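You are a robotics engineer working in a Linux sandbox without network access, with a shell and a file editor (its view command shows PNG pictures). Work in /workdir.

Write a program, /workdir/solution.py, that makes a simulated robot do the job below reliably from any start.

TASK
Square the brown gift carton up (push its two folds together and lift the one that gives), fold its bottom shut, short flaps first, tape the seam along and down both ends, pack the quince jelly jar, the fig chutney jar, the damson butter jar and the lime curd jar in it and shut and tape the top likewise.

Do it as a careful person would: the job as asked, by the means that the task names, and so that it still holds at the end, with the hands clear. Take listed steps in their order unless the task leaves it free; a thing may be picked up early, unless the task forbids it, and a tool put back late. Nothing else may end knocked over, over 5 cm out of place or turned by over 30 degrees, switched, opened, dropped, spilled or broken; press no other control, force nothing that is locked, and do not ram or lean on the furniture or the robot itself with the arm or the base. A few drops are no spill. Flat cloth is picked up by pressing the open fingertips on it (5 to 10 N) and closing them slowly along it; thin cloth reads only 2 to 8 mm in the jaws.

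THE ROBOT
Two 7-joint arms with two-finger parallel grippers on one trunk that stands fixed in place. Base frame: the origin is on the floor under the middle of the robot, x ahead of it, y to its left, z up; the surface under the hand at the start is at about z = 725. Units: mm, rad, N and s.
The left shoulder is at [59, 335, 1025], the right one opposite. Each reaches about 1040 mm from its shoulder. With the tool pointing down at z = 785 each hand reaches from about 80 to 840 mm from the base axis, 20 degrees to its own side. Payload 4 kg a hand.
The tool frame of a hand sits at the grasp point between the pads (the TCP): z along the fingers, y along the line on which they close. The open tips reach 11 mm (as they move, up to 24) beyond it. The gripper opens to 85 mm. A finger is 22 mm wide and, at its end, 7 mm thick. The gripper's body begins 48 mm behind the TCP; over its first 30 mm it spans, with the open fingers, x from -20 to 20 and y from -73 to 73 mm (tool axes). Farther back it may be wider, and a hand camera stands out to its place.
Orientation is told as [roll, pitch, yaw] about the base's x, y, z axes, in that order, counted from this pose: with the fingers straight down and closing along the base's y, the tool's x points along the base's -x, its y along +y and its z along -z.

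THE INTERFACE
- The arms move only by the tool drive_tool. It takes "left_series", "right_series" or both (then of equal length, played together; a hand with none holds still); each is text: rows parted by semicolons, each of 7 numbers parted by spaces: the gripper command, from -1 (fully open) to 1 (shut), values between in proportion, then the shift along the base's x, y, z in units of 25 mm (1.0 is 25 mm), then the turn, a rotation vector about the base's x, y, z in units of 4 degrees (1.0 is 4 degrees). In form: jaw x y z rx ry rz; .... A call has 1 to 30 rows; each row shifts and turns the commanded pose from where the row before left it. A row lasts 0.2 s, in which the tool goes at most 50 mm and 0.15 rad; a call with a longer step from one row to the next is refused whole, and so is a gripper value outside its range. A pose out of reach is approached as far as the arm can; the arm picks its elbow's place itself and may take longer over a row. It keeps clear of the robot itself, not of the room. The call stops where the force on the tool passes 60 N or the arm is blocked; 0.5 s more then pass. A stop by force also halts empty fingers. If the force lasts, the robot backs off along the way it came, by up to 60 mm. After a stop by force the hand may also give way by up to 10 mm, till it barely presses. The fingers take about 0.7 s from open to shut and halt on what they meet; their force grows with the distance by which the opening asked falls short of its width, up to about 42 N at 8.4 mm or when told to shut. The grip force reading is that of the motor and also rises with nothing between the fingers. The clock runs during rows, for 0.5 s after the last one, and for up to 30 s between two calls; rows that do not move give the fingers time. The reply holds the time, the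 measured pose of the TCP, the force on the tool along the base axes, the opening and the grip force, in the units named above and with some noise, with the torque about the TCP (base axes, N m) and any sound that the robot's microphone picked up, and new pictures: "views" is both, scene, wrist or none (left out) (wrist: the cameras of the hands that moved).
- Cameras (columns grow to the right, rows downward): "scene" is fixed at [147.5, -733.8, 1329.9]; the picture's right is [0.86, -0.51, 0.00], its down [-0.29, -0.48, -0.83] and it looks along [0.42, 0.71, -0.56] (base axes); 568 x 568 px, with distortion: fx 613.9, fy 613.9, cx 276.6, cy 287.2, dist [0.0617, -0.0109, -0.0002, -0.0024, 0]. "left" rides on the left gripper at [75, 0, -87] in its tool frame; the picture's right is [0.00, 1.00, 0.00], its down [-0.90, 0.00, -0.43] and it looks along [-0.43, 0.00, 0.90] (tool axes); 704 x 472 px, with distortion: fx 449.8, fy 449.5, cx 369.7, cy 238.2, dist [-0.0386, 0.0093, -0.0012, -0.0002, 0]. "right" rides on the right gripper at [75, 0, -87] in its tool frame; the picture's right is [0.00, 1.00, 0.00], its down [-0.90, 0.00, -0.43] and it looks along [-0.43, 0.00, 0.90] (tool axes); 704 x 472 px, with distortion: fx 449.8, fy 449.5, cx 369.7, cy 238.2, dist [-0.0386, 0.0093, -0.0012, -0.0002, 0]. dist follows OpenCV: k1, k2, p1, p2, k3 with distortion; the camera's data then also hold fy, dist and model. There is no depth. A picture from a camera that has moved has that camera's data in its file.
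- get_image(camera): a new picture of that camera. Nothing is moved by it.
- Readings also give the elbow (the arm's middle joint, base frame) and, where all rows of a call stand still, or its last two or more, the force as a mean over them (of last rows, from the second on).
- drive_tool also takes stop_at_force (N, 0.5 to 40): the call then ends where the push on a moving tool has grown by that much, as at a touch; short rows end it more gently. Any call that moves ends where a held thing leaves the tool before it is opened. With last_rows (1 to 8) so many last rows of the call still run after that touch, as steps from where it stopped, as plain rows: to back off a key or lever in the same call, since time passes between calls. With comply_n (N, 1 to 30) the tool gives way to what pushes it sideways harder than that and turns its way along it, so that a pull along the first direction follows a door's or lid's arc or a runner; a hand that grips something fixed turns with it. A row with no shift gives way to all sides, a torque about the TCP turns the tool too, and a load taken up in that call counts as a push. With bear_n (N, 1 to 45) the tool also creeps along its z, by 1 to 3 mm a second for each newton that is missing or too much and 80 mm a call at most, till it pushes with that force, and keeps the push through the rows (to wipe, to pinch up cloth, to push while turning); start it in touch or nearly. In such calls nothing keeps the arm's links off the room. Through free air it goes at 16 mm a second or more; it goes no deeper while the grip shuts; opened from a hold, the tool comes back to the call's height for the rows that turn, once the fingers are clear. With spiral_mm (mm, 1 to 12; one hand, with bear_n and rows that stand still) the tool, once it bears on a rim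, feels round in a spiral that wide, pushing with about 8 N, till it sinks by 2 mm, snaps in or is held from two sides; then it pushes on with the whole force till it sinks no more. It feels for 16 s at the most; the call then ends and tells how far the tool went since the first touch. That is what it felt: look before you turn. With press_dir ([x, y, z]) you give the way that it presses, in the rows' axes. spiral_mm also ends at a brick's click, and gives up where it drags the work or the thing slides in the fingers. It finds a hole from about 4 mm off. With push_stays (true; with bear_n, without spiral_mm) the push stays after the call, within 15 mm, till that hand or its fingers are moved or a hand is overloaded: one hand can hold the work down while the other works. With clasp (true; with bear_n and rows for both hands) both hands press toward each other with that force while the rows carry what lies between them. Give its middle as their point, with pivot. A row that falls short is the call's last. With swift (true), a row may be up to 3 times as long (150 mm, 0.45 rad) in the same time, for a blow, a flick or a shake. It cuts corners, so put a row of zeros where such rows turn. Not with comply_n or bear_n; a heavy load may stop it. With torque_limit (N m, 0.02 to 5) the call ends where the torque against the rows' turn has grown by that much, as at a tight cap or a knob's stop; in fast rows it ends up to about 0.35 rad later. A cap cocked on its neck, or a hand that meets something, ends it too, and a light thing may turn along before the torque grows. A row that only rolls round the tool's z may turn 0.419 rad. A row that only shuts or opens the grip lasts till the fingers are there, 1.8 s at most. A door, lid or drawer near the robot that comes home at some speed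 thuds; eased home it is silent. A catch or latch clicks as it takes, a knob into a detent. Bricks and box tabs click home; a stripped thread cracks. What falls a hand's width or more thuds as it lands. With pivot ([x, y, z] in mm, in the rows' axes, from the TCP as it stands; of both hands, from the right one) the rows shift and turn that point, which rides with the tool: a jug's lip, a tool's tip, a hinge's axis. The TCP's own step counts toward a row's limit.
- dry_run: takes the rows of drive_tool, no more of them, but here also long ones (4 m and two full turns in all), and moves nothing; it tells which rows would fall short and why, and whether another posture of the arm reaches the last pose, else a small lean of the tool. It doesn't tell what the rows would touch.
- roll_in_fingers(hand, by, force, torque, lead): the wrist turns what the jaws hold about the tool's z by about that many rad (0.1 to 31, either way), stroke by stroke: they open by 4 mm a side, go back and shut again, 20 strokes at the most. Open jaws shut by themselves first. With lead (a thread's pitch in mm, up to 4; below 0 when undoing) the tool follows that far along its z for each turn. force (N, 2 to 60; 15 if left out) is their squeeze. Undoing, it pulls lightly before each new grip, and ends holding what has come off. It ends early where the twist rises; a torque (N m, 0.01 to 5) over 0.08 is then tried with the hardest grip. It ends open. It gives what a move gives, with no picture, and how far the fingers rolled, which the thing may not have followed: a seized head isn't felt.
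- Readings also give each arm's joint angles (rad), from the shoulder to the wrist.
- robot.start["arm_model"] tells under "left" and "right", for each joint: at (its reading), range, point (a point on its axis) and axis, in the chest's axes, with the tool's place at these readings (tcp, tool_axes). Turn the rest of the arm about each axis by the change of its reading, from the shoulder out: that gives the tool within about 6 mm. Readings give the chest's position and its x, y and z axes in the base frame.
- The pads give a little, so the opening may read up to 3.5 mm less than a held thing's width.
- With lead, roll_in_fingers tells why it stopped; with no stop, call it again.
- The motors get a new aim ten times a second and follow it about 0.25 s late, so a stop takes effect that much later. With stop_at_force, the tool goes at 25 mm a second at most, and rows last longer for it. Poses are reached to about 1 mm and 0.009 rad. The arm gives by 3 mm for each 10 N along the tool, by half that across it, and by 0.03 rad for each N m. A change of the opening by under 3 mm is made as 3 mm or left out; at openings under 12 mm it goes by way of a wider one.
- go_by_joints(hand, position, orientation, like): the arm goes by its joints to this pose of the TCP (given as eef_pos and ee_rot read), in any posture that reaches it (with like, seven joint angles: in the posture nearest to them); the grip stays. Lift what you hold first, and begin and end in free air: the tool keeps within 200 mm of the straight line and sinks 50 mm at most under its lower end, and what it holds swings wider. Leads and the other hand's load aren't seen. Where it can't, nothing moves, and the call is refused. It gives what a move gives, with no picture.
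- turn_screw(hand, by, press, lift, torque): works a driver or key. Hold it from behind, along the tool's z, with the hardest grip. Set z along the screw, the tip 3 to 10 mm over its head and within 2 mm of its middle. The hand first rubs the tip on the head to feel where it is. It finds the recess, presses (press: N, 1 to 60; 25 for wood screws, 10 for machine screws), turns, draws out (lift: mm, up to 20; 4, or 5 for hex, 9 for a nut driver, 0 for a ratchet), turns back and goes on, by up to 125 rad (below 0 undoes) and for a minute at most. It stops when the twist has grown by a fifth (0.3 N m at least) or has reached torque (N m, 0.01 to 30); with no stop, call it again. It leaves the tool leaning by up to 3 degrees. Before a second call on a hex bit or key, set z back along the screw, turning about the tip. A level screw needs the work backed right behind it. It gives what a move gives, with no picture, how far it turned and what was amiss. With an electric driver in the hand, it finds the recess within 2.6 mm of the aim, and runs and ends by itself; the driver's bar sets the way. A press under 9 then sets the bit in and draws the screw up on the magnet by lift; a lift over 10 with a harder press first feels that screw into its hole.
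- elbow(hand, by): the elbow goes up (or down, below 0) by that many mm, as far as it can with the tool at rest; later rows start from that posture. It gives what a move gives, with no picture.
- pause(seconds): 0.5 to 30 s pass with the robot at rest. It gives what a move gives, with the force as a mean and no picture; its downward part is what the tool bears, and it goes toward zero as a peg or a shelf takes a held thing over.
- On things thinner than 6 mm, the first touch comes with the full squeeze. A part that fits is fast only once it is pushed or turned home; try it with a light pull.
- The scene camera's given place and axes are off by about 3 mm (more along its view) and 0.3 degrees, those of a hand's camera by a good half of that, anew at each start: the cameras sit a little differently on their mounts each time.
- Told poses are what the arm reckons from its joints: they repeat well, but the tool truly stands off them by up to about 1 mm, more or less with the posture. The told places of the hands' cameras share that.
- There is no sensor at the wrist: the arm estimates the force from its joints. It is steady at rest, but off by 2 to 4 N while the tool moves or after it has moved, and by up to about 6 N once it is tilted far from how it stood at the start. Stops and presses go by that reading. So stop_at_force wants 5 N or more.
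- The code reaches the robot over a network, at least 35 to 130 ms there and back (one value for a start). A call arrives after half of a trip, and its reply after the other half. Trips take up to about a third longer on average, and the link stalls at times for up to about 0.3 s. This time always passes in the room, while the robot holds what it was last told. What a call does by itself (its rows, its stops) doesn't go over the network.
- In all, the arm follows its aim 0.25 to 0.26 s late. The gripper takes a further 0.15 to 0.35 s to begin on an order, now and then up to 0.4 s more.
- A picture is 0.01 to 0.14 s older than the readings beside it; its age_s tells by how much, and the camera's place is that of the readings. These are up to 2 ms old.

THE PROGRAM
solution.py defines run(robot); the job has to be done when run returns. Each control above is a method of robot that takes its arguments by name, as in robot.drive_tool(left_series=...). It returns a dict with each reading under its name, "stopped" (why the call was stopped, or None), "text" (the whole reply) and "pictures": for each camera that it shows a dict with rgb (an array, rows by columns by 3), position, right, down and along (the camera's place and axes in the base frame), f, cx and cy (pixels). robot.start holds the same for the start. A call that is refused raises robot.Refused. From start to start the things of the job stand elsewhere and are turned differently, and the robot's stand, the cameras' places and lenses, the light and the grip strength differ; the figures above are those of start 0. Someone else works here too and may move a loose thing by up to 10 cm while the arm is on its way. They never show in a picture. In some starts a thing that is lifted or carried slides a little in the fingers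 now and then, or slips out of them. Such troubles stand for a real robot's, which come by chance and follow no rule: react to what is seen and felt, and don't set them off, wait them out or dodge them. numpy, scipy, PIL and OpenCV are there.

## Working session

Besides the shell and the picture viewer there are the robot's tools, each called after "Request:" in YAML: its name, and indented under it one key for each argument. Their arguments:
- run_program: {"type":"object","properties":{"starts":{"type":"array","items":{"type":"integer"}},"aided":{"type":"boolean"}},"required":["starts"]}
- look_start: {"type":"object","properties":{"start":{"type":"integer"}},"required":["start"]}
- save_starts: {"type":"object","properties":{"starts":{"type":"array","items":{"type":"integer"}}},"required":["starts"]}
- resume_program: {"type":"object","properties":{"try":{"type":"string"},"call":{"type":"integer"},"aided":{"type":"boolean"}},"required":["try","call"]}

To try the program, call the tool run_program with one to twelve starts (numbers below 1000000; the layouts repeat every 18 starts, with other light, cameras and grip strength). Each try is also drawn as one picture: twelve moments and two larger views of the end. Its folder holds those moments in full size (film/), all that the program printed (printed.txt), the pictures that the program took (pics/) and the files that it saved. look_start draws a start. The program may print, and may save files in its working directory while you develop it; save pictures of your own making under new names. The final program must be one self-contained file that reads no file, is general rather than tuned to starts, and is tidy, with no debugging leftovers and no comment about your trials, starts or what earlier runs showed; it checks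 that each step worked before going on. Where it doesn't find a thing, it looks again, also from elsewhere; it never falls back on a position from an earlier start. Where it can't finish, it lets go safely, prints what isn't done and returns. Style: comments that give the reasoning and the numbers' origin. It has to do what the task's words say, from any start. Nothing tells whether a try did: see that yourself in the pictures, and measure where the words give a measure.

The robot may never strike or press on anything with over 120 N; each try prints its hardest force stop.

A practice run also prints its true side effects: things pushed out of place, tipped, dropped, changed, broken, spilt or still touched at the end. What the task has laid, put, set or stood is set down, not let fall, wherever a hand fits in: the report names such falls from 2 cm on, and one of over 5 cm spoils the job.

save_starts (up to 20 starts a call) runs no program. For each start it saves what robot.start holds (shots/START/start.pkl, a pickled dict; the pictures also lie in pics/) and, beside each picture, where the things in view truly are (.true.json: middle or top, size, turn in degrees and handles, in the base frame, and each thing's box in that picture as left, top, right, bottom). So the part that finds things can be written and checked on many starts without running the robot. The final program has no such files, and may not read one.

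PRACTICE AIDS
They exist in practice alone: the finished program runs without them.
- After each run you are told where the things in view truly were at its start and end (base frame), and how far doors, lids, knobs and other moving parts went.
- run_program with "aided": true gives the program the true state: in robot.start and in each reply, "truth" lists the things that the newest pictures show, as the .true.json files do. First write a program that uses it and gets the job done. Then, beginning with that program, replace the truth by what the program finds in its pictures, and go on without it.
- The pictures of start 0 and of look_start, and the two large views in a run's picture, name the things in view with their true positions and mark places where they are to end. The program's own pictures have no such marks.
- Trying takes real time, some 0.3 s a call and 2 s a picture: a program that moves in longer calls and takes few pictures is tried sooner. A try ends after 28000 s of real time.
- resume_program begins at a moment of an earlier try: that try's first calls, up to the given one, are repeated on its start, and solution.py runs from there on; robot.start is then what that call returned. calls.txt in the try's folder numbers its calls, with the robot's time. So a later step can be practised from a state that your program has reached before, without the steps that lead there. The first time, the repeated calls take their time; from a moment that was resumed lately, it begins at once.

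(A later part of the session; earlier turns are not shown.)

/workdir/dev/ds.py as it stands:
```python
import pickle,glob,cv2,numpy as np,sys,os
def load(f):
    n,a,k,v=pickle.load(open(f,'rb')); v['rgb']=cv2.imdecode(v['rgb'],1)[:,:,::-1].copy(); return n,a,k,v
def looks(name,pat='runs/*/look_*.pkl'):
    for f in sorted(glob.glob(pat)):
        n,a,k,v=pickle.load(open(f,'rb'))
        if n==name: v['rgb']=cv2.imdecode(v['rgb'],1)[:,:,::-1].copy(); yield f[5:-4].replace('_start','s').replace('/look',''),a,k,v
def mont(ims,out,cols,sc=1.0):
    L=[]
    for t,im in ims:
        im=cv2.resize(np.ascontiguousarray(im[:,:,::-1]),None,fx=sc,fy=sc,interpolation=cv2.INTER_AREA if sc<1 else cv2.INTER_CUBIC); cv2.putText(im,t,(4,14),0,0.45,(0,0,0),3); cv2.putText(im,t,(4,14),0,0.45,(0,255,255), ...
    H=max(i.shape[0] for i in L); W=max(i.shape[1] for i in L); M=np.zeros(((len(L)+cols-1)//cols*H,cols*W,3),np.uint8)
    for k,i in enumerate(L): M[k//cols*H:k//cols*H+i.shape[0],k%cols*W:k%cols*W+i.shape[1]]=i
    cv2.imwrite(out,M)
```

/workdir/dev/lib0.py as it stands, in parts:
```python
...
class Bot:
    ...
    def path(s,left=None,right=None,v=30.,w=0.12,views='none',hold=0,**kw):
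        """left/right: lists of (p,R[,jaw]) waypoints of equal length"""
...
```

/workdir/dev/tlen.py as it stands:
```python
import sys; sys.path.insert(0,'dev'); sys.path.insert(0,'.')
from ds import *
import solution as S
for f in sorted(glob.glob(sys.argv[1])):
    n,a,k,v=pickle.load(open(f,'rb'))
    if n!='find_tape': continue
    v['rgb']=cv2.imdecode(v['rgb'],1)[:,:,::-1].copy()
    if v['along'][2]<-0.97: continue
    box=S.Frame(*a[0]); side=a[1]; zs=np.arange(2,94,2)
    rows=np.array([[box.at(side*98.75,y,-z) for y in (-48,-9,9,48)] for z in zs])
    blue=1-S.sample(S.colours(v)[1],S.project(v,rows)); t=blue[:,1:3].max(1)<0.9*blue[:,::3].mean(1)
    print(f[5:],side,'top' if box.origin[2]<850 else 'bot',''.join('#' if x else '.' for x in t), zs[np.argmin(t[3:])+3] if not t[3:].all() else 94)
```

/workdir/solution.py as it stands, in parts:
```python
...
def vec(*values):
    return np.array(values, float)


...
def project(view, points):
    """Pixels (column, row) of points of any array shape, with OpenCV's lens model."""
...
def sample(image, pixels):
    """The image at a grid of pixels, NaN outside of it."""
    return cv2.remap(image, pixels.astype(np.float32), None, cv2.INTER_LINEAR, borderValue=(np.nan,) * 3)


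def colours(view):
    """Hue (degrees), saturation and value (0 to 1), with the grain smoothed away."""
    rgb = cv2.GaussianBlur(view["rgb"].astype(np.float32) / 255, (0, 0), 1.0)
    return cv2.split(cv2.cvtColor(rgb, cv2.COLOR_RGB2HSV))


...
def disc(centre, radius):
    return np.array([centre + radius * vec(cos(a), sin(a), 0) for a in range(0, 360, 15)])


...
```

```bash
cd /workdir/runs; c(){ cut -c1-${1:-210}; }; for s in 27 31 34; do echo -- $s; grep -nE '^==|find_gun|find_slide|find_flat|stopped|thud|short' 056_start$s/log.txt | c 200 | head -${N:-48}; done
```

```text
-- 27
1:== ('survey', None) 0
19:#3 find_gun [507.7, -460.8, 754.0] 8.7  0.94 0.33 0.45 0.5 ERR [1.7, -1.8, 0.0] -0.3
21:#4 find_gun [508.6, -460.2, 754.0] 8.9  0.96 0.39 0.39 0.38 ERR [2.6, -1.2, 0.0] -0.1
25:#5 find_gun [509.1, -458.7, 754.0] 8.9  0.95 0.65 0.33 0.59 ERR [3.1, 0.3, 0.0] -0.1
26:== ('square_up', None) 11
32:#6 find_flat [526.8, -178.5, 725.0] 16.7  0.86 0.41 0.24 0.41 ERR [0.3, -1.5, 0.0] -0.3
53:#7 find_flat [494.3, -169.8, 725.0] 0.7  0.88 0.37 0.44 0.43 ERR [0.1, -1.8, 0.0] -0.3
78:== ('stand_up', None) 59
110:== ('shut', 'bottom') 88
155:#13 find_gun [508.6, -459.4, 754.0] 9.0  0.96 0.64 0.33 0.41 
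157:#14 find_gun [337.0, -520.6, 754.0] -171.1  0.82 0.93 0.38 0.65 ERR [-169.0, -61.6, 0.0] 179.9
159:#15 find_gun [506.8, -459.9, 754.0] 8.7  0.35 0.41 0.78 0.48 
161:#16 find_gun [340.7, -520.0, 754.0] -171.1  0.82 0.93 0.38 0.52 ERR [-165.3, -61.0, 0.0] 179.9
163:#17 find_gun [515.4, -458.3, 754.0] 8.9  0.34 0.62 0.44 0.22 
165:#18 find_gun [509.2, -459.3, 754.0] 8.9  0.86 0.4 0.52 0.38 ERR [3.2, -0.3, 0.0] -0.1
170:#19 find_slide [-0.99 -2.22  2.83] 1.0 
171:[140] 337 take_gun:1148 L(409,-203,919) F-1,-0,5 w50.8 R*(516,-415,896) F-2,-3,-3 w0.0 Ty-0.02 stopped in row 29 (right hand): the held thing left the tool; the commanded pose is now the measured 
173:== ('let_go', None) 141
180:== ('shut', 'bottom') 147
210:#23 find_gun [684.3, -409.2, 754.0] -77.3  0.36 0.8 0.39 0.31 
212:#24 find_gun [687.0, -410.4, 754.0] -76.5  0.94 0.45 0.46 0.4 
214:#25 find_gun [687.5, -410.0, 754.0] -76.2  0.84 0.51 0.5 0.78 ERR [1.5, -1.0, 0.0] -0.2
219:#26 find_slide [ 0.49 -1.6   2.92] 1.0 
223:#27 find_slide [ 1.57 -2.44  5.91] 1.0 
297:== ('turn_over', None) 250
322:== ('spread_flaps', None) 272
341:== ('pack', 'quince jelly') 288
363:== ('let_go', None) 301
366:== ('pack', 'quince jelly') 303
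383:[317] 760 set_down:1317 L*(466,-238,788) F-2,-2,-0 w49.1 R(480,-430,1080) F-2,-3,0 w85.2 Ty-0.38 stopped in row 1 (left hand): the force on the tool changed by as much as was asked; the commanded 
394:== ('pack', 'fig chutney') 325
411:[339] 813 set_down:1317 L*(465,-166,785) F-2,-1,1 w50.1 R(480,-430,1080) F-1,-4,0 w85.2 Ty-0.05 stopped in row 1 (left hand): the force on the tool changed by as much as was asked; the commanded p
422:== ('pack', 'damson butter') 347
439:[361] 859 set_down:1317 L*(513,-200,790) F-1,-1,0 w49.7 R(480,-430,1080) F-0,-2,-0 w85.2 Ty-0.02 stopped in row 1 (left hand): the force on the tool changed by as much as was asked; the commanded 
450:== ('pack', 'lime curd') 369
467:[383] 910 set_down:1317 L*(421,-201,789) F-2,-1,0 w49.7 R(480,-430,1080) F-1,-3,0 w85.2 Ty-0.15 stopped in row 1 (left hand): the force on the tool changed by as much as was asked; the commanded p
478:== ('shut', 'top') 391
524:#58 find_gun [510.4, -461.1, 754.0] 8.7  0.96 0.65 0.34 0.38 
526:#59 find_gun [342.8, -521.4, 754.0] -171.2  0.83 0.96 0.46 0.57 ERR [-165.2, -60.4, 0.0] 179.8
528:#60 find_gun [518.0, -460.0, 754.0] 8.8  0.38 0.62 0.48 0.44 
530:#61 find_gun [510.5, -461.3, 754.0] 8.7  0.94 0.38 0.55 0.48 ERR [2.5, -0.3, 0.0] -0.3
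535:#62 find_slide [-0.2  -2.63  2.92] 1.0 
539:#63 find_slide [ 1.72 -2.27  6.16] 1.0 
612:== ('rest', None) 511
-- 31
1:== ('survey', None) 0
19:#3 find_gun [461.4, -347.4, 754.0] 0.6  0.85 0.47 0.61 0.32 ERR [0.4, 0.6, 0.0] -0.4
21:#4 find_gun [461.2, -348.1, 754.0] 1.2  0.9 0.39 0.38 0.34 ERR [0.2, -0.1, 0.0] 0.2
25:#5 find_gun [462.1, -349.8, 754.0] 1.4  0.93 0.64 0.36 0.55 ERR [1.1, -1.8, 0.0] 0.4
26:== ('square_up', None) 11
32:#6 find_flat [541.0, -109.6, 725.0] 5.7  0.88 0.43 0.43 0.28 ERR [-1.3, -3.0, 0.0] -0.3
34:#7 find_flat [540.9, -109.9, 725.0] 5.6  0.9 0.44 0.41 0.43 ERR [-1.4, -3.3, 0.0] -0.4
56:#8 find_flat [551.2, -160.2, 725.0] -0.1  0.82 0.5 0.41 0.38 ERR [-1.8, -3.2, 0.0] -0.1
77:#9 find_flat [551.9, -163.2, 725.0] -0.3  0.79 0.41 0.42 0.39 ERR [-1.1, -3.2, 0.0] -0.3
81:== ('let_go', None) 61
88:== ('square_up', None) 67
94:#10 find_flat [551.4, -162.9, 725.0] -0.3  0.84 0.41 0.39 0.39 ERR [-1.6, -2.9, 0.0] -0.3
98:== ('let_go', None) 75
105:== ('square_up', None) 81
111:#11 find_flat [551.7, -162.5, 725.0] -0.1  0.86 0.41 0.41 0.31 ERR [-1.3, -2.5, 0.0] -0.1
115:== ('let_go', None) 89
122:== ('square_up', None) 95
128:#12 find_flat [552.6, -163.8, 725.0] -0.1  0.78 0.46 0.45 0.41 ERR [-0.4, -3.8, 0.0] -0.1
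154:== ('stand_up', None) 124
177:[146] 291 set_down:1003 L*(475,-130,945) F-1,2,2 w3.4 R(479,-480,1100) F-0,-1,-0 w39.9 Ty-0.12 stopped in row 7 (left hand): the force on the tool changed by as much as was asked; the commanded po
186:== ('shut', 'bottom') 153
231:#18 find_gun [429.3, -395.8, 754.0] -0.3  0.91 0.51 0.44 0.37 
233:#19 find_gun [429.5, -395.9, 754.0] -0.3  0.92 0.63 0.5 0.34 
235:#20 find_gun [248.7, -429.3, 754.0] 179.7  0.69 0.94 0.14 0.44 ERR [-180.3, -34.3, 0.0] 179.7
236:[198] 425 take_gun:1136 L(400,-202,915) F-2,2,14 w52.4 R*(293,-417,877) F1,2,-0 w85.1 Ty0.15 right hand out of reach, approached as far as the arm can: row 4 (row 4: joint 4 at its end (1 is at th
237:== ('let_go', None) 198
244:== ('shut', 'bottom') 204
274:#24 find_gun [429.2, -395.6, 754.0] -0.3  0.92 0.53 0.33 0.45 
276:#25 find_gun [429.4, -395.6, 754.0] -0.4  0.92 0.61 0.53 0.35 
278:#26 find_gun [249.0, -429.5, 754.0] 179.8  0.7 0.96 0.14 0.17 ERR [-180.0, -34.5, 0.0] 179.8
279:[233] 498 take_gun:1136 L(396,-198,915) F-1,2,14 w52.4 R*(296,-417,878) F-1,0,0 w85.1 Ty-0.05 right hand out of reach, approached as far as the arm can: row 4 (row 4: joint 4 at its end (1 is at t
280:== ('let_go', None) 233
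287:== ('shut', 'bottom') 239
317:#30 find_gun [429.3, -396.9, 754.0] -0.4  0.91 0.53 0.46 0.41 
319:#31 find_gun [429.4, -395.9, 754.0] -0.3  0.93 0.64 0.48 0.34 
321:#32 find_gun [248.8, -429.1, 754.0] 179.6  0.72 0.97 0.13 0.16 ERR [-180.2, -34.1, 0.0] 179.6
322:[268] 571 take_gun:1136 L(391,-196,915) F-1,2,16 w52.4 R*(294,-416,877) F-0,-1,-0 w85.1 Ty0.1 right hand out of reach, approached as far as the arm can: row 4 (row 4: joint 4 at its end (1 is at t
323:== ('let_go', None) 268
330:== ('shut', 'bottom') 274
360:#36 find_gun [429.3, -395.8, 754.0] -0.3  0.92 0.52 0.36 0.46 
362:#37 find_gun [429.5, -396.1, 754.0] -0.3  0.93 0.62 0.53 0.33 
364:#38 find_gun [248.8, -429.4, 754.0] 179.7  0.7 0.95 0.13 0.19 ERR [-180.2, -34.4, 0.0] 179.7
365:[303] 644 take_gun:1136 L(386,-195,915) F-1,0,15 w52.4 R*(294,-417,877) F2,-0,-0 w85.1 Ty0.41 right hand out of reach, approached as far as the arm can: row 4 (row 4: joint 4 at its end (1 is at t
366:== ('let_go', None) 303
-- 34
1:== ('survey', None) 0
18:[7] 15 survey:836 L(598,176,1094) F-0,-1,-1 w85.1 R*(553,-518,1046) F-2,1,-0 w85.1 Ty-0.13 right hand out of reach, approached as far as the arm can: row 4 (row 4: joint 6, 7 at its end (1 is at th
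19:#3 find_gun [470.3, -470.7, 754.0] 5.3  0.92 0.47 0.33 0.47 ERR [2.3, 0.3, 0.0] 0.3
21:#4 find_gun [470.3, -470.3, 754.0] 5.3  0.95 0.46 0.34 0.4 ERR [2.3, 0.7, 0.0] 0.3
25:#5 find_gun [470.2, -471.4, 754.0] 5.5  0.95 0.64 0.56 0.33 ERR [2.2, -0.4, 0.0] 0.5
26:== ('square_up', None) 11
32:#6 find_flat [534.2, -198.4, 725.0] 2.8  0.91 0.43 0.23 0.53 ERR [0.5, -0.5, 0.0] -0.2
34:#7 find_flat [533.3, -198.9, 725.0] 2.9  0.88 0.25 0.43 0.35 ERR [-0.3, -1.0, 0.0] -0.1
56:#8 find_flat [494.2, -179.0, 725.0] 0.5  0.87 0.53 0.44 0.48 ERR [1.2, -1.0, 0.0] 0.5
82:== ('stand_up', None) 62
114:== ('shut', 'bottom') 91
162:#14 find_gun [470.1, -470.9, 754.0] 5.5  0.95 0.64 0.64 0.34 
164:#15 find_gun [299.0, -521.6, 754.0] -174.5  0.81 0.41 0.94 0.24 ERR [-169.0, -50.6, 0.0] -179.5
166:#16 find_gun [456.0, -472.3, 754.0] 5.3  0.32 0.52 0.65 0.25 ERR [-12.0, -1.3, 0.0] 0.3
168:#17 find_gun [470.6, -471.2, 754.0] 5.4  0.91 0.45 0.93 0.19 ERR [2.6, -0.2, 0.0] 0.4
173:#18 find_slide [-0.45 -1.86  1.77] 1.0 
177:#19 find_slide None 0.0 
179:#20 find_slide None 0.0 
180:== ('let_go', None) 147
191:== ('shut', 'bottom') 157
220:#24 find_gun [551.8, -458.3, 754.0] 6.4  0.95 0.61 0.54 0.54 
222:#25 find_gun [552.9, -458.5, 754.0] 6.4  0.95 0.63 0.62 0.35 
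224:#26 find_gun [382.2, -512.3, 754.0] -173.4  0.84 0.31 0.95 0.25 ERR [-168.8, -53.3, 0.0] -179.4
226:#27 find_gun [550.2, -458.3, 754.0] 6.5  0.37 0.74 0.66 0.35 ERR [-0.8, 0.7, 0.0] 0.5
228:#28 find_gun [382.1, -512.4, 754.0] -173.4  0.84 0.4 0.94 0.45 ERR [-168.9, -53.4, 0.0] -179.4
230:#29 find_gun [550.6, -458.4, 754.0] 6.6  0.46 0.92 0.59 0.44 ERR [-0.4, 0.6, 0.0] 0.6
232:#30 find_gun [382.3, -512.3, 754.0] -173.5  0.81 0.25 0.94 0.18 ERR [-168.7, -53.3, 0.0] -179.5
234:#31 find_gun [550.7, -458.0, 754.0] 6.6  0.46 0.93 0.6 0.32 ERR [-0.3, 1.0, 0.0] 0.6
236:#32 find_gun [382.2, -512.2, 754.0] -173.4  0.87 0.34 0.94 0.22 ERR [-168.8, -53.2, 0.0] -179.4
238:#33 find_gun [552.2, -458.4, 754.0] 6.5  0.46 0.89 0.58 0.33 ERR [1.2, 0.6, 0.0] 0.5
240:#34 find_gun [380.5, -512.6, 754.0] -173.4  0.81 0.38 0.95 0.24 ERR [-170.5, -53.6, 0.0] -179.4
241:== ('let_go', None) 192
248:== ('shut', 'bottom') 198
278:#38 find_gun [551.9, -458.2, 754.0] 6.4  0.95 0.63 0.52 0.45 
280:#39 find_gun [552.6, -458.6, 754.0] 6.4  0.95 0.63 0.65 0.34 
282:#40 find_gun [382.3, -512.4, 754.0] -173.4  0.88 0.41 0.95 0.45 ERR [-168.7, -53.4, 0.0] -179.4
284:#41 find_gun [550.4, -458.0, 754.0] 6.6  0.45 0.92 0.29 0.51 ERR [-0.6, 1.0, 0.0] 0.6
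286:#42 find_gun [382.4, -512.4, 754.0] -173.4  0.83 0.36 0.95 0.3 ERR [-168.6, -53.4, 0.0] -179.4
288:#43 find_gun [550.3, -458.3, 754.0] 6.5  0.37 0.89 0.58 0.29 ERR [-0.7, 0.7, 0.0] 0.5
290:#44 find_gun [382.8, -512.6, 754.0] -173.4  0.83 0.29 0.93 0.23 ERR [-168.2, -53.6, 0.0] -179.4
292:#45 find_gun [540.1, -459.7, 754.0] 6.5  0.46 0.29 0.78 0.56 ERR [-10.9, -0.7, 0.0] 0.5
294:#46 find_gun [382.9, -512.3, 754.0] -173.4  0.87 0.92 0.45 0.21 ERR [-168.1, -53.3, 0.0] -179.4
296:#47 find_gun [550.4, -458.1, 754.0] 6.7  0.45 0.91 0.57 0.28 ERR [-0.6, 0.9, 0.0] 0.7
298:#48 find_gun [380.9, -512.7, 754.0] -173.5  0.82 0.26 0.95 0.18 ERR [-170.1, -53.7, 0.0] -179.5
299:== ('let_go', None) 234
306:== ('shut', 'bottom') 240
338:#52 find_gun [551.6, -458.6, 754.0] 6.4  0.95 0.63 0.54 0.52 
340:#53 find_gun [553.0, -458.6, 754.0] 6.4  0.95 0.63 0.65 0.33 
```

```bash
cd /workdir/runs; c(){ cut -c1-${1:-210}; }; z(){ sed -E 's/L\*?\([^)]*\) F[^ ]* w[0-9.]* //'; }; sed -n 169,190p 056_start34/log.txt | z | c 200; echo ...; tail -n 22 056_start34/log.txt | z| c 220; echo 27; sed -n 166,179p 056_start27/log.txt | z | c 260;  sed -n 341,372p 056_start27/log.txt | grep '#' | c 200; cd ..; python - <<'E'
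import sys; sys.path.insert(0,'dev')
from ds import *
ims=[]
for s,k in ((34,18),(34,19),(34,24),(27,19),(27,23),(27,25)):
    n,a,kk,v=load(f'runs/056_start{s}/look_{k}.pkl'); ims.append((f'{s} {k}',v['rgb']))
mont(ims,'tmp/m.png',3,0.6)
E
```

```text
[140] 311 take_gun:1138 R*(423,-494,815) F-1,-1,0 w50.4 Ty-0.16
[141] 314 take_gun:1139 R*(422,-494,754) F-1,-0,1 w50.4 Ty-0.19
[142] 316 take_gun:1139 R*(423,-494,754) F-2,-1,0 w22.1 Ty-0.44
[143] 317 take_gun:1146 R*(423,-494,754) F-1,-1,0 w22.1 Ty-0.26
#18 find_slide [-0.45 -1.86  1.77] 1.0 
[144] 324 take_gun:1148 R*(477,-435,938) F1,1,-2 w22.1 Ty0.1
[145] 327 take_gun:1148 R*(499,-419,1051) F1,1,-4 w22.1 Ty0.41
[146] 328 take_gun:1151 R*(500,-420,1051) F2,1,-4 w22.1 Ty0.41
#19 find_slide None 0.0 
[147] 329 take_gun:1151 R*(500,-420,1051) F1,1,-4 w22.1 Ty0.41
#20 find_slide None 0.0 
== ('let_go', None) 147
[148] 332 put_gun_back:1165 R*(476,-434,866) F0,2,3 w22.7 Ty-0.63
[149] 338 put_gun_back:1166 R*(427,-490,769) F-1,6,27 w22.1 Ty0.1
[150] 341 put_gun_back:1167 R*(426,-490,772) F-1,-1,1 w50.9 Ty-0.13
[151] 343 put_gun_back:1168 R*(422,-494,955) F-2,-1,1 w50.9 Ty-0.4
[152] 345 let_go:827 R(422,-494,955) F-2,-1,1 w50.9 Ty-0.3
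[153] 347 let_go:829 R(422,-494,955) F-2,-1,1 w50.9 Ty-0.3
[154] 348 let_go:830 R(422,-494,955) F-2,-1,1 w50.9 Ty-0.33
[155] 350 let_go:827 R*(422,-494,955) F-2,-1,1 w65.6 Ty-0.3
[156] 351 let_go:829 R*(440,-492,1002) F-2,-0,1 w65.6 Ty-0.1
[157] 352 let_go:830 R*(439,-492,1041) F0,0,1 w65.6 Ty-0.12
...
[273] 605 take_gun:1136 R*(357,-512,877) F-1,-1,0 w85.1 Ty-0.01
#57 find_gun [550.4, -458.3, 754.0] 6.6  0.46 0.93 0.64 0.32 ERR [-0.6, 0.7, 0.0] 0.6
[274] 608 take_gun:1136 R*(526,-458,877) F-0,-0,0 w85.1 Ty-0.05
#58 find_gun [382.2, -512.5, 754.0] -173.3  0.83 0.42 0.95 0.44 ERR [-168.8, -53.5, 0.0] -179.3
[275] 612 take_gun:1136 R*(356,-512,877) F-0,-0,1 w85.1 Ty0.11
#59 find_gun [550.3, -458.2, 754.0] 6.7  0.45 0.93 0.58 0.31 ERR [-0.7, 0.8, 0.0] 0.7
[276] 614 take_gun:1136 R*(525,-457,876) F-0,-0,1 w85.1 Ty-0.01
#60 find_gun [552.9, -458.7, 754.0] 6.5  0.91 0.95 0.41 0.2 ERR [1.9, 0.3, 0.0] 0.5
[277] 617 take_gun:1138 R*(505,-482,814) F-2,0,2 w50.4 Ty-0.3
[278] 620 take_gun:1139 R*(504,-482,754) F-2,-0,2 w50.4 Ty-0.32
[279] 622 take_gun:1139 R*(504,-482,754) F-1,-0,2 w22.1 Ty-0.25
[280] 623 take_gun:1146 R*(504,-482,754) F-1,-1,2 w22.1 Ty-0.25
#61 find_slide [ 0.93 -2.21  2.13] 1.0 
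[281] 630 take_gun:1148 R*(558,-419,938) F2,0,-1 w0.0 Ty0.04 stopped in row 30 (right hand): the held thing left the tool; the commanded pose is now the measured one
[282] 631 take_gun:1148 R(558,-419,938) F2,-0,-1 w0.0 Ty0.06
== ('let_go', None) 282
[283] 638 let_go:827 R(558,-419,938) F1,0,-0 w0.0 Ty0.11
[284] 638 let_go:829 R(558,-419,938) F1,0,-0 w0.0 Ty0.12
[285] 640 let_go:830 R(558,-419,938) F1,0,-0 w0.0 Ty0.13
[286] 641 let_go:827 R*(558,-419,938) F1,-0,-0 w14.7 Ty0.13
[287] 642 let_go:829 R*(546,-466,928) F2,1,-2 w14.7 Ty0.02
[288] 644 let_go:830 R*(546,-466,1040) F1,1,-0 w14.7 Ty0.1
27
[136] 324 take_gun:1138 R*(462,-486,814) F-2,-1,3 w50.1 Ty-0.38
[137] 327 take_gun:1139 R*(462,-485,754) F-1,-4,2 w50.1 Ty-0.22
[138] 329 take_gun:1139 R*(463,-485,754) F0,-4,0 w22.0 Ty-0.24
[139] 330 take_gun:1146 R*(463,-485,754) F0,-4,1 w22.0 Ty-0.02
#19 find_slide [-0.99 -2.22  2.83] 1.0 
[140] 337 take_gun:1148 R*(516,-415,896) F-2,-3,-3 w0.0 Ty-0.02 stopped in row 29 (right hand): the held thing left the tool; the commanded pose is now the measured one
[141] 338 take_gun:1148 R(516,-414,897) F-2,-3,-2 w0.0 Ty-0.01
== ('let_go', None) 141
[142] 341 let_go:827 R(516,-415,896) F-2,-3,-1 w0.0 Ty0.19
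[143] 343 let_go:829 R(516,-415,896) F-2,-4,0 w0.0 Ty0.37
[144] 344 let_go:830 R(516,-414,896) F-2,-4,1 w0.0 Ty0.39
[145] 346 let_go:827 R*(516,-415,896) F-2,-4,1 w14.8 Ty0.38
[146] 347 let_go:829 R*(506,-463,894) F-2,-2,0 w14.8 Ty0.18
[147] 348 let_go:830 R*(506,-463,1041) F-3,-2,-1 w14.8 Ty0.16
#37 find_box top [465.6, -200.2, 823.0] 0.2  ([0.38, 0.31, 0.78, 0.77], [-3, 2, -33, 1, -38]) ERR [0.4, -0.2, 0.0] -0.4
#37 find_jar quince jelly None 0.49 0.4 0.33 0.24 true [556.0, 177.0, 791.0] 0.0 
#38 find_jar quince jelly None 0.92 0.35 0.23 0.0 true [556.0, 177.0, 791.0] 0.0 
#39 find_jar quince jelly None 0.99 0.32 0.43 0.41 true [556.0, 177.0, 791.0] 0.0 
#40 find_jar quince jelly None 0.42 0.37 0.45 0.26 true [556.0, 177.0, 791.0] 0.0 
#41 find_jar quince jelly None 0.72 0.99 0.54 0.28 true [556.0, 177.0, 791.0] 0.0 
#42 find_jar quince jelly None 0.32 0.24 0.36 0.1 true [556.0, 177.0, 791.0] 0.0 
#43 find_jar quince jelly None 0.97 0.17 0.46 0.31 true [556.0, 177.0, 791.0] 0.0 
#44 find_box top [465.9, -200.1, 823.0] 0.2  ([0.29, 0.32, 0.81, 0.45], [-3, 2, -36, 1, -38]) ERR [0.7, -0.1, 0.0] -0.4
```

View /workdir/tmp/m.png

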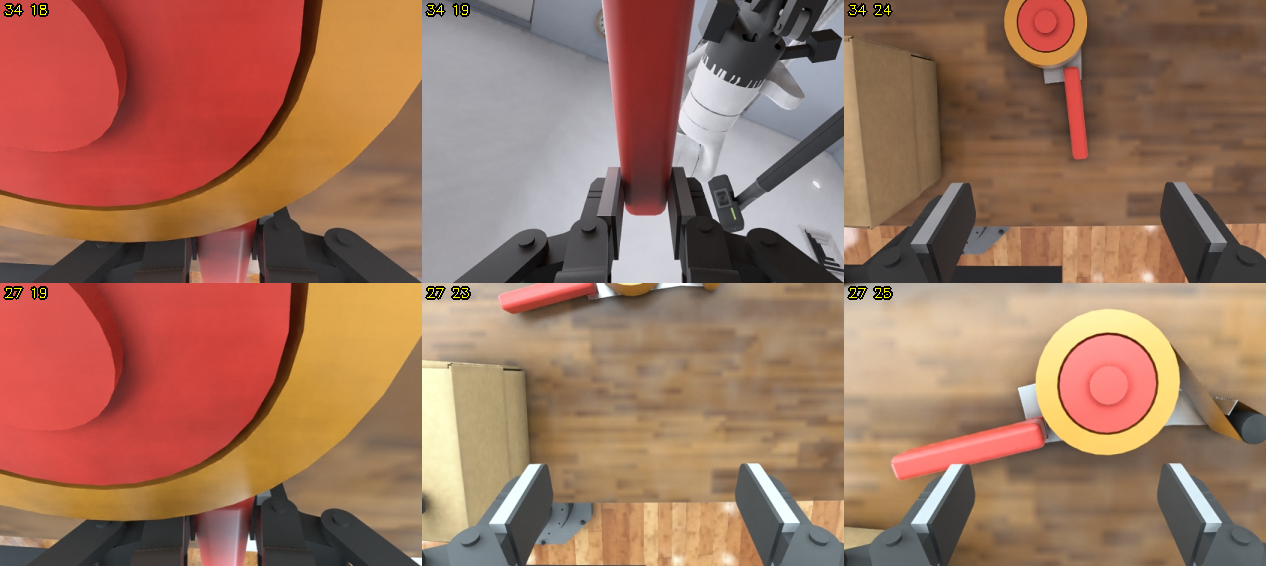

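```bash
cd /workdir; python - <<'E'
import sys; sys.path.insert(0,'dev'); sys.path.insert(0,'.')
from ds import *
import solution as S
ims=[]
f=cv2.imread('runs/056_start34/film.png')[:,:,::-1]; ims+=[('34 end',cv2.resize(f[600:,:640],(704,440))),('34 end',cv2.resize(f[600:,640:],(704,440)))]
for s,k in ((27,38),(27,39),(31,'05'),(31,'09')):
    n,a,kk,v=load(f'runs/056_start{s}/look_{k}.pkl'); ims.append((f'{s} {k}',v['rgb']))
    if s==27:
        h,sa,_=S.colours(v); o=S.vec(556,177,791); ring,mid=S.project(v,np.array([S.disc(o,21),S.disc(o,7)]))[:,None]; print(S.sample(h,ring).round(),S.sample(sa,ring).round(2),np.median(S.sample(sa,mid)))
mont(ims,'tmp/m.png',3,0.7)
E
grep -ho "red tape gun middle [^;]*" -r runs/*/printed.txt 2>/dev/null | head -1; python - <<'E'
import json,glob
for s in range(18):
    T={}
    for f in glob.glob(f'/workdir/shots/{s}/pics/*.true.json'):
        d=json.load(open(f)); d=d if isinstance(d,list) else d.get('things',d)
        for t in d: T[t['name']]=t
    print(s,*[(n.split()[-1],T[n]['centre'][:2],T[n].get('yaw')) for n in T if n in('red tape gun','yellow jar tray','brown gift carton','parcel leaflet','shallow washing tub')],[n for n in T if not any(w in n for w in('carton','jar','gun','leaflet','tub'))])
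E
```

```text
[[60. 60. 59. 60. 58. 60. 59. 60. 60. 60. 60. 61. 60. 60. 59. 58. 58. 57.
  59. 59. 60. 59. 60. 60.]] [[0.06 0.05 0.05 0.06 0.05 0.07 0.09 0.11 0.14 0.17 0.19 0.2  0.21 0.26
  0.28 0.3  0.29 0.29 0.23 0.16 0.12 0.1  0.08 0.07]] 0.016983591
[[58. 59. 60. 61. 58. 59. 60. 61. 61. 60. 60. 58. 56. 55. 53. 53. 52. 52.
  51. 54. 57. 60. 60. 60.]] [[0.06 0.06 0.05 0.05 0.02 0.04 0.04 0.06 0.08 0.09 0.11 0.13 0.18 0.27
  0.31 0.35 0.37 0.35 0.32 0.24 0.16 0.1  0.08 0.06]] 0.023366418
0 ('carton', [524.0, -174.0], -74.0) ('tray', [531.0, 95.0], -132.0) ['teal shorts']
1 ('carton', [585.0, -184.0], -84.0) ('tray', [551.0, 89.0], 172.0) []
2 ('carton', [513.0, -157.0], 177.0) ('tray', [398.0, 116.0], -169.0) ('leaflet', [830.0, -250.0], -90.0) []
3 ('carton', [415.0, -131.0], -118.0) ('tray', [512.0, 163.0], -162.0) ('leaflet', [771.0, -58.0], -89.0) ('gun', [429.0, -421.0], -14.0) []
4 ('carton', [417.0, -181.0], -114.0) ('leaflet', [782.0, -164.0], -93.0) []
5 ('carton', [469.0, -143.0], -96.0) ('tray', [454.0, 174.0], 22.0) []
6 ('carton', [517.0, -225.0], -102.0) ('tray', [409.0, 127.0], 5.0) ('leaflet', [830.0, -283.0], -87.0) []
7 ('carton', [465.0, -88.0], -115.0) ('tub', [620.0, 465.0], 0.0) ('tray', [481.0, 196.0], 76.0) ['teal shorts']
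8 ('carton', [473.0, -199.0], -79.0) ('tray', [497.0, 103.0], -106.0) ('leaflet', [768.0, -193.0], -98.0) []
9 ('carton', [506.0, -110.0], -73.0) ('tray', [602.0, 135.0], -88.0) []
10 ('carton', [510.0, -167.0], -97.0) ('tray', [424.0, 112.0], 102.0) []
11 ('carton', [502.0, -130.0], -106.0) ('tray', [578.0, 139.0], -62.0) ['teal shorts']
12 ('carton', [588.0, -136.0], -113.0) ('gun', [525.0, -447.0], -27.0) []
13 ('carton', [535.0, -37.0], -84.0) ('leaflet', [835.0, -118.0], -105.0) ['teal shorts']
14 ('carton', [498.0, -177.0], -99.0) ('tray', [538.0, 95.0], -78.0) ('gun', [520.0, -514.0], -3.0) []
15 ('carton', [444.0, -229.0], -91.0) ('tray', [544.0, 13.0], 108.0) ('gun', [417.0, -553.0], -2.0) []
16 ('carton', [530.0, -128.0], -87.0) ('tray', [597.0, 133.0], -85.0) ('gun', [468.0, -471.0], 5.0) []
17 ('carton', [478.0, -160.0], -97.0) ('tray', [450.0, 99.0], -111.0) []
```

View /workdir/tmp/m.png

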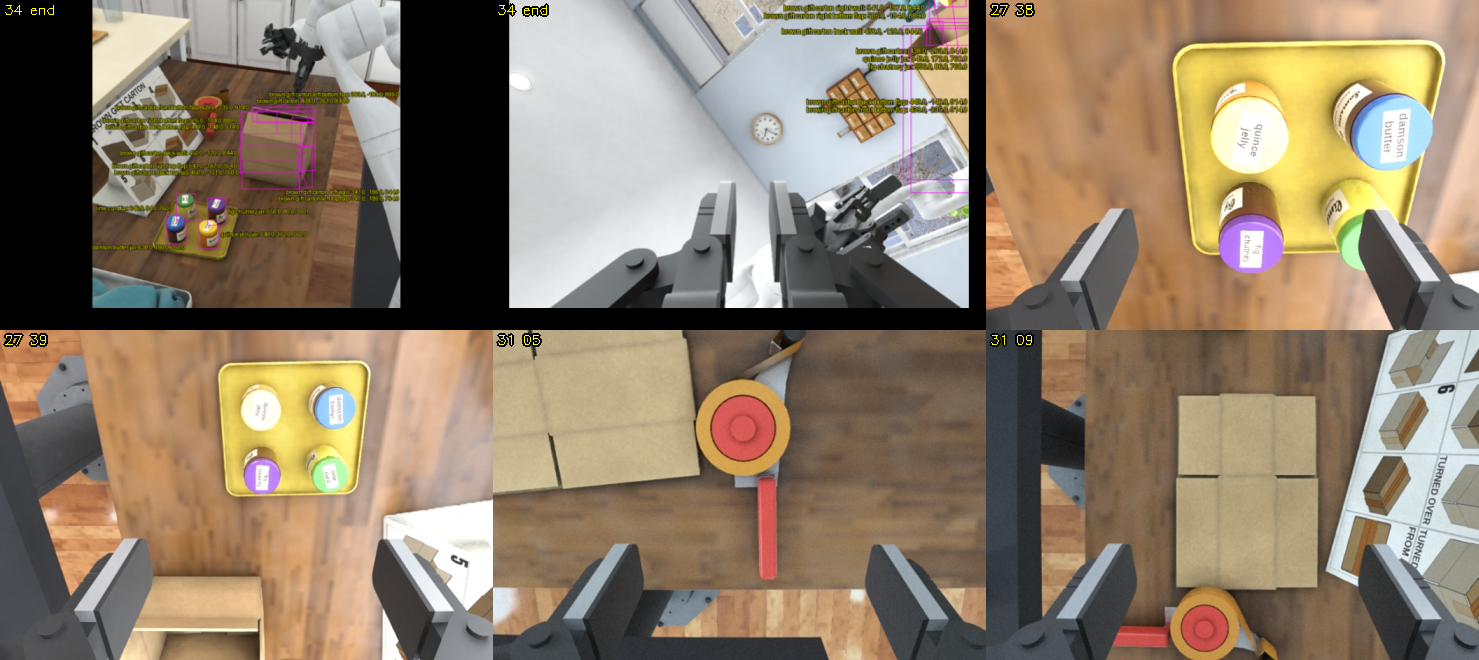

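```bash
cd /workdir/runs; grep -h "out of reach\|blocked\|keeps clear\|slower" 05[56]*/log.txt | awk '{print $3}' | sort | uniq -c; grep -h "out of reach" 05[56]*/log.txt | grep -v 'survey\|take_gun:1136' | cut -c1-260; grep -h -o "Ty[-0-9.]* .*" 05[56]*/log.txt | cut -d' ' -f2- | sed -E 's/[0-9.]+/N/g' | grep -v '^heard: \(rip\|snap\)' | sort | uniq -c | sort -rn | head; for s in 25 26 28 29; do grep -E 'find_tape' 056_start$s/log.txt | awk '{printf "%s %s %s | ",$3,$4,$5}'; echo; done; grep -E 'find_box.*ERR' 056*/log.txt | grep -o 'ERR.*' | tr -d '[],' | awk '{n++; a+=$2; b+=$3; c+=$5; aa+=$2*$2; bb+=$3*$3; cc+=$5*$5; if($2*$2+$3*$3>25) print} END{print n,a/n,b/n,c/n,sqrt(aa/n),sqrt(bb/n),sqrt(cc/n)}'; cd ..; python dev/tlen.py 'runs/056*/look_*.pkl' | grep bot
```

```text
      2 survey:820
     17 survey:836
      4 take_gun:1136
     29 stopped in row N (left hand): the force on the tool changed by as much as was asked; the commanded pose now lies on the row's line, as far along as th
     19 right hand out of reach, approached as far as the arm can: row N (row N: joint N, N at its end (N is at the shoulder); short by N mm and N rad)
      4 right hand out of reach, approached as far as the arm can: row N (row N: joint N at its end (N is at the shoulder); short by N mm and N rad)
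      3 stopped in row N (right hand): the held thing left the tool; the commanded pose is now the measured one
      1 stopped in row N (left hand): the held thing left the tool; the commanded pose is now the measured one
1 [1. 1.] | 1 [1. 1.] | -1 [1. 1.] | -1 [1. 1.] | 1 [1. 1.] | 1 [1. 1.] | -1 [1. 1.] | -1 [1. 1.] | 
1 [1. 1.] | 1 [1. 1.] | -1 [1. 1.] | -1 [1. 1.] | 1 [1. 1.] | 1 [1. 1.] | -1 [1. 1.] | -1 [1. 1.] | 
1 [1. 1.] | 1 [1. 1.] | -1 [1. 1.] | -1 [1. 1.] | 1 [1. 1.] | 1 [1. 1.] | -1 [1. 1.] | -1 [1. 1.] | 
1 [1. 1.] | 1 [1. 1.] | -1 [1. 1.] | -1 [1. 1.] | 1 [1. 1.] | 1 [1. 1.] | -1 [1. 0.67] | -1 [1. 1.] | 
116 0.250862 -0.288793 0.00862069 1.06864 0.791605 0.23708
056_start25/look_19.pkl 1 bot ##############################................ 62
056_start25/look_21.pkl -1 bot ###############################............... 64
056_start26/look_18.pkl 1 bot ##############################................ 62
056_start26/look_20.pkl -1 bot #############################................. 60
056_start27/look_21.pkl 1 bot .............................................. 8
056_start27/look_29.pkl 1 bot ###############################............... 64
056_start27/look_31.pkl -1 bot #############################................. 60
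056_start28/look_24.pkl 1 bot ##############################................ 62
056_start28/look_26.pkl -1 bot ##############################................ 62
056_start29/look_17.pkl 1 bot ##############################................ 62
056_start29/look_19.pkl -1 bot ##############################................ 62
056_start31/look_22.pkl 1 bot .............................................. 8
056_start31/look_28.pkl 1 bot .............................................. 8
056_start31/look_34.pkl 1 bot .............................................. 8
056_start34/look_22.pkl 1 bot .............................................. 8
056_start34/look_36.pkl 1 bot .............................................. 8
056_start34/look_50.pkl 1 bot .............................................. 8
```

```bash
cd /workdir; cat dev/kin1.py; echo ------; cat dev/t11.py; ls dev; grep -E 'take_gun|put_gun' runs/056_start2[5-9]/joints.txt | awk '{print $1,$2,$4}' | cut -c15- | sed -n '5,9p;10,18p'
```

```text
exec(open('/workdir/dev/lib0.py').read()); exec(open('/workdir/dev/kin0.py').read())
np.set_printoptions(precision=2,suppress=True,linewidth=200)
S0=pickle.load(open('/workdir/shots/0/start.pkl','rb')); K={h:Kin(S0,h) for h in('left','right')}
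def swivel(k,q,sg):
    _,_,P,_=k.fk(q); s,e,w=P[1],P[3],P[5]; n=unit(w-s); up=unit(Z-n*n[2]); out=np.cross(up,n)*sg
    return np.degrees(np.arctan2((e-s)@out,(e-s)@up))
def iks(h,p,R,sw,q0=None):
    from scipy.optimize import least_squares
    k=K[h]; sg=1 if h=='left' else -1
    def f(q):
        pp,RR,P,X=k.fk(q); return np.r_[(p-pp)/300,cv2.Rodrigues(R@RR.T)[0].ravel(),np.radians((swivel(k,q,sg)-sw+180)%360-180)]
    best=None
    for d5 in(0,1.5,-1.5,3):
      for d7 in(0,-2.5):
        q=k.at.copy() if q0 is None else q0.copy(); q[4]+=d5; q[6]+=d7
        r=least_squares(f,q,method='lm',max_nfev=400); q=(r.x+np.pi)%(2*np.pi)-np.pi
        if r.cost<1e-6 and q[3]>0:
            if q[1]<0: q[0]+=np.pi; q[1]*=-1; q[2]+=np.pi
            if q[5]<0: q[4]+=np.pi; q[5]*=-1; q[6]+=np.pi
            return (q+np.pi)%(2*np.pi)-np.pi
    return None
def table(h,items,sws=(0,30,60,90)):
    for n,(p,R) in items:
        out=[]
        for sw in sws:
            q=iks(h,p,R,sw); out.append('-'*20 if q is None else ' '.join(f'{np.degrees(x):4.0f}' for x in q[3:]))
        print(f'{n:18s}',' | '.join(out),'  W',np.round(p-R[:,2]*310))
def follow(h,q,W,tag=''):
    k=K[h]; p,R,_,_=k.fk(q); Q=[q]; bad=0
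    for w in W:
        p1=p if w[0] is None else w[0]; R1=R if w[1] is None else w[1]
        dr=Rot.from_matrix(R1@R.T).as_rotvec(); n=int(max(1,np.linalg.norm(p1-p)/30,np.linalg.norm(dr)/0.12))
        for i in range(1,n+1):
            q,ok=k.ik(p+(p1-p)*i/n,rv(dr*i/n)@R,q,mg=0); Q.append(q); bad+=not ok
        p,R=p1,R1
    Q=np.degrees(Q); sg=1 if h=='left' else -1
    print(f"{tag:14s} {'BAD%d'%bad if bad else 'ok'} sw {swivel(k,np.radians(Q[0]),sg):.0f}->{swivel(k,q,sg):.0f} q2max {Q[:,1].max():.0f} q4 {Q[:,3].min():.0f}..{Q[:,3].max():.0f} q5 {Q[:,4].min():.0f}..{Q[:,4].max():.0f} q6 {Q[:,5].min():.0f}..{Q[:,5].max():.0f} q7 {Q[:,6].min():.0f}..{Q[:,6].max():.0f} elbow {np.round(k.fk(q)[2][3])}")
    return q
RG=Rz(180)@R0
def gunpose(c,al,heading=180):
    G=gunR(al,heading); return (np.asarray(c,float)+G@(GRASP-ROLLER),G@RG)
------
exec(open('kin1.py').read())
Q0={'left':A(-0.17, 0.42, -0.92, 1.39, 0.33, 1.49, 2.40),'right':A(-0.97, 0.57, -1.29, 1.38, 0.55, 1.58, 2.87)}
def rest(h,yaw):
    q=Q0[h].copy(); q[6]-=np.radians(abs(yaw)); return q
def trace(h,q,W):
    for w in W:
        k=K[h]; p,R,_,_=k.fk(q); p1=p if w[0] is None else w[0]; R1=R if w[1] is None else w[1]
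        dr=Rot.from_matrix(R1@R.T).as_rotvec(); n=int(max(1,np.linalg.norm(p1-p)/10,np.linalg.norm(dr)/0.04)); m=[]; bad=0
        for i in range(1,n+1):
            q,ok=k.ik(p+(p1-p)*i/n,rv(dr*i/n)@R,q,mg=0); m.append(abs(q[5])); bad+=not ok
        print('  ',np.round(np.degrees(q)).astype(int),'min|q6|',round(np.degrees(min(m))),'BAD' if bad else '',np.round(k.fk(q)[2][3]))
    return q
if __name__=='__main__':
    ax=Rz(-45)@Ry(-90)@Rz(90)@R0
    for tx,ty in((500,-214),(545,-290),(480,-160)):
        p=A(tx-93,ty-10,857); print(tx,ty)
        trace('left',rest('left',90),[(A(430,-150,1010),ax),(p+A(-65,0,80),ax),(p+A(-65,0,0),ax),(p,ax),(A(p[0],p[1],1000),ax),(A(530,-240,1012),Ry(90)@ax),(A(475,-128,1012),Rz(90)@Ry(90)@ax),(A(475,-128,937),None)])
ds.py
e1.py
e10.py
e11.py
e12.py
e13.py
e14.py
e15.py
e16.py
e17.py
e18.py
e19.py
e2.py
e20.py
e21.py
e22.py
e23.py
e24.py
e25.py
e26.py
e27.py
e28.py
e29.py
e3.py
e30.py
e31.py
e4.py
e5.py
e6.py
e7.py
e8.py
e9.py
ed.py
kin0.py
kin1.py
lib0.py
lib1.py
mont.py
p1.py
p2.py
p2b.py
p3.py
rd.py
sv.py
t1.py
t10.py
t11.py
t12.py
t2.py
t3.py
t4.py
t5.py
t6.py
t7.py
t8.py
t9.py
tj.py
tlen.py
tv.py
tv2.py
vis0.py
25/joints.txt:133 take_gun:1138 -47,48,-47,103,38,68,-18
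25/joints.txt:134 take_gun:1139 -45,55,-43,105,43,61,-22
25/joints.txt:135 take_gun:1139 -45,55,-42,105,43,61,-22
25/joints.txt:136 take_gun:1146 -45,55,-42,105,43,61,-22
25/joints.txt:137 take_gun:1148 -87,92,-63,92,-20,78,-11
25/joints.txt:138 take_gun:1148 -62,86,-64,64,-30,106,-46
25/joints.txt:139 take_gun:1151 -62,86,-64,64,-30,106,-46
25/joints.txt:187 put_gun_back:1161 -76,71,-72,132,-45,61,-23
25/joints.txt:188 put_gun_back:1162 -76,71,-72,132,-45,61,-24
25/joints.txt:189 put_gun_back:1163 -69,77,-68,78,-34,100,-48
25/joints.txt:190 put_gun_back:1165 -83,90,-62,87,-4,76,-1
25/joints.txt:191 put_gun_back:1166 -45,55,-43,105,44,62,-22
25/joints.txt:192 put_gun_back:1167 -45,55,-43,104,44,62,-22
25/joints.txt:193 put_gun_back:1168 -52,36,-55,94,28,86,-10
```

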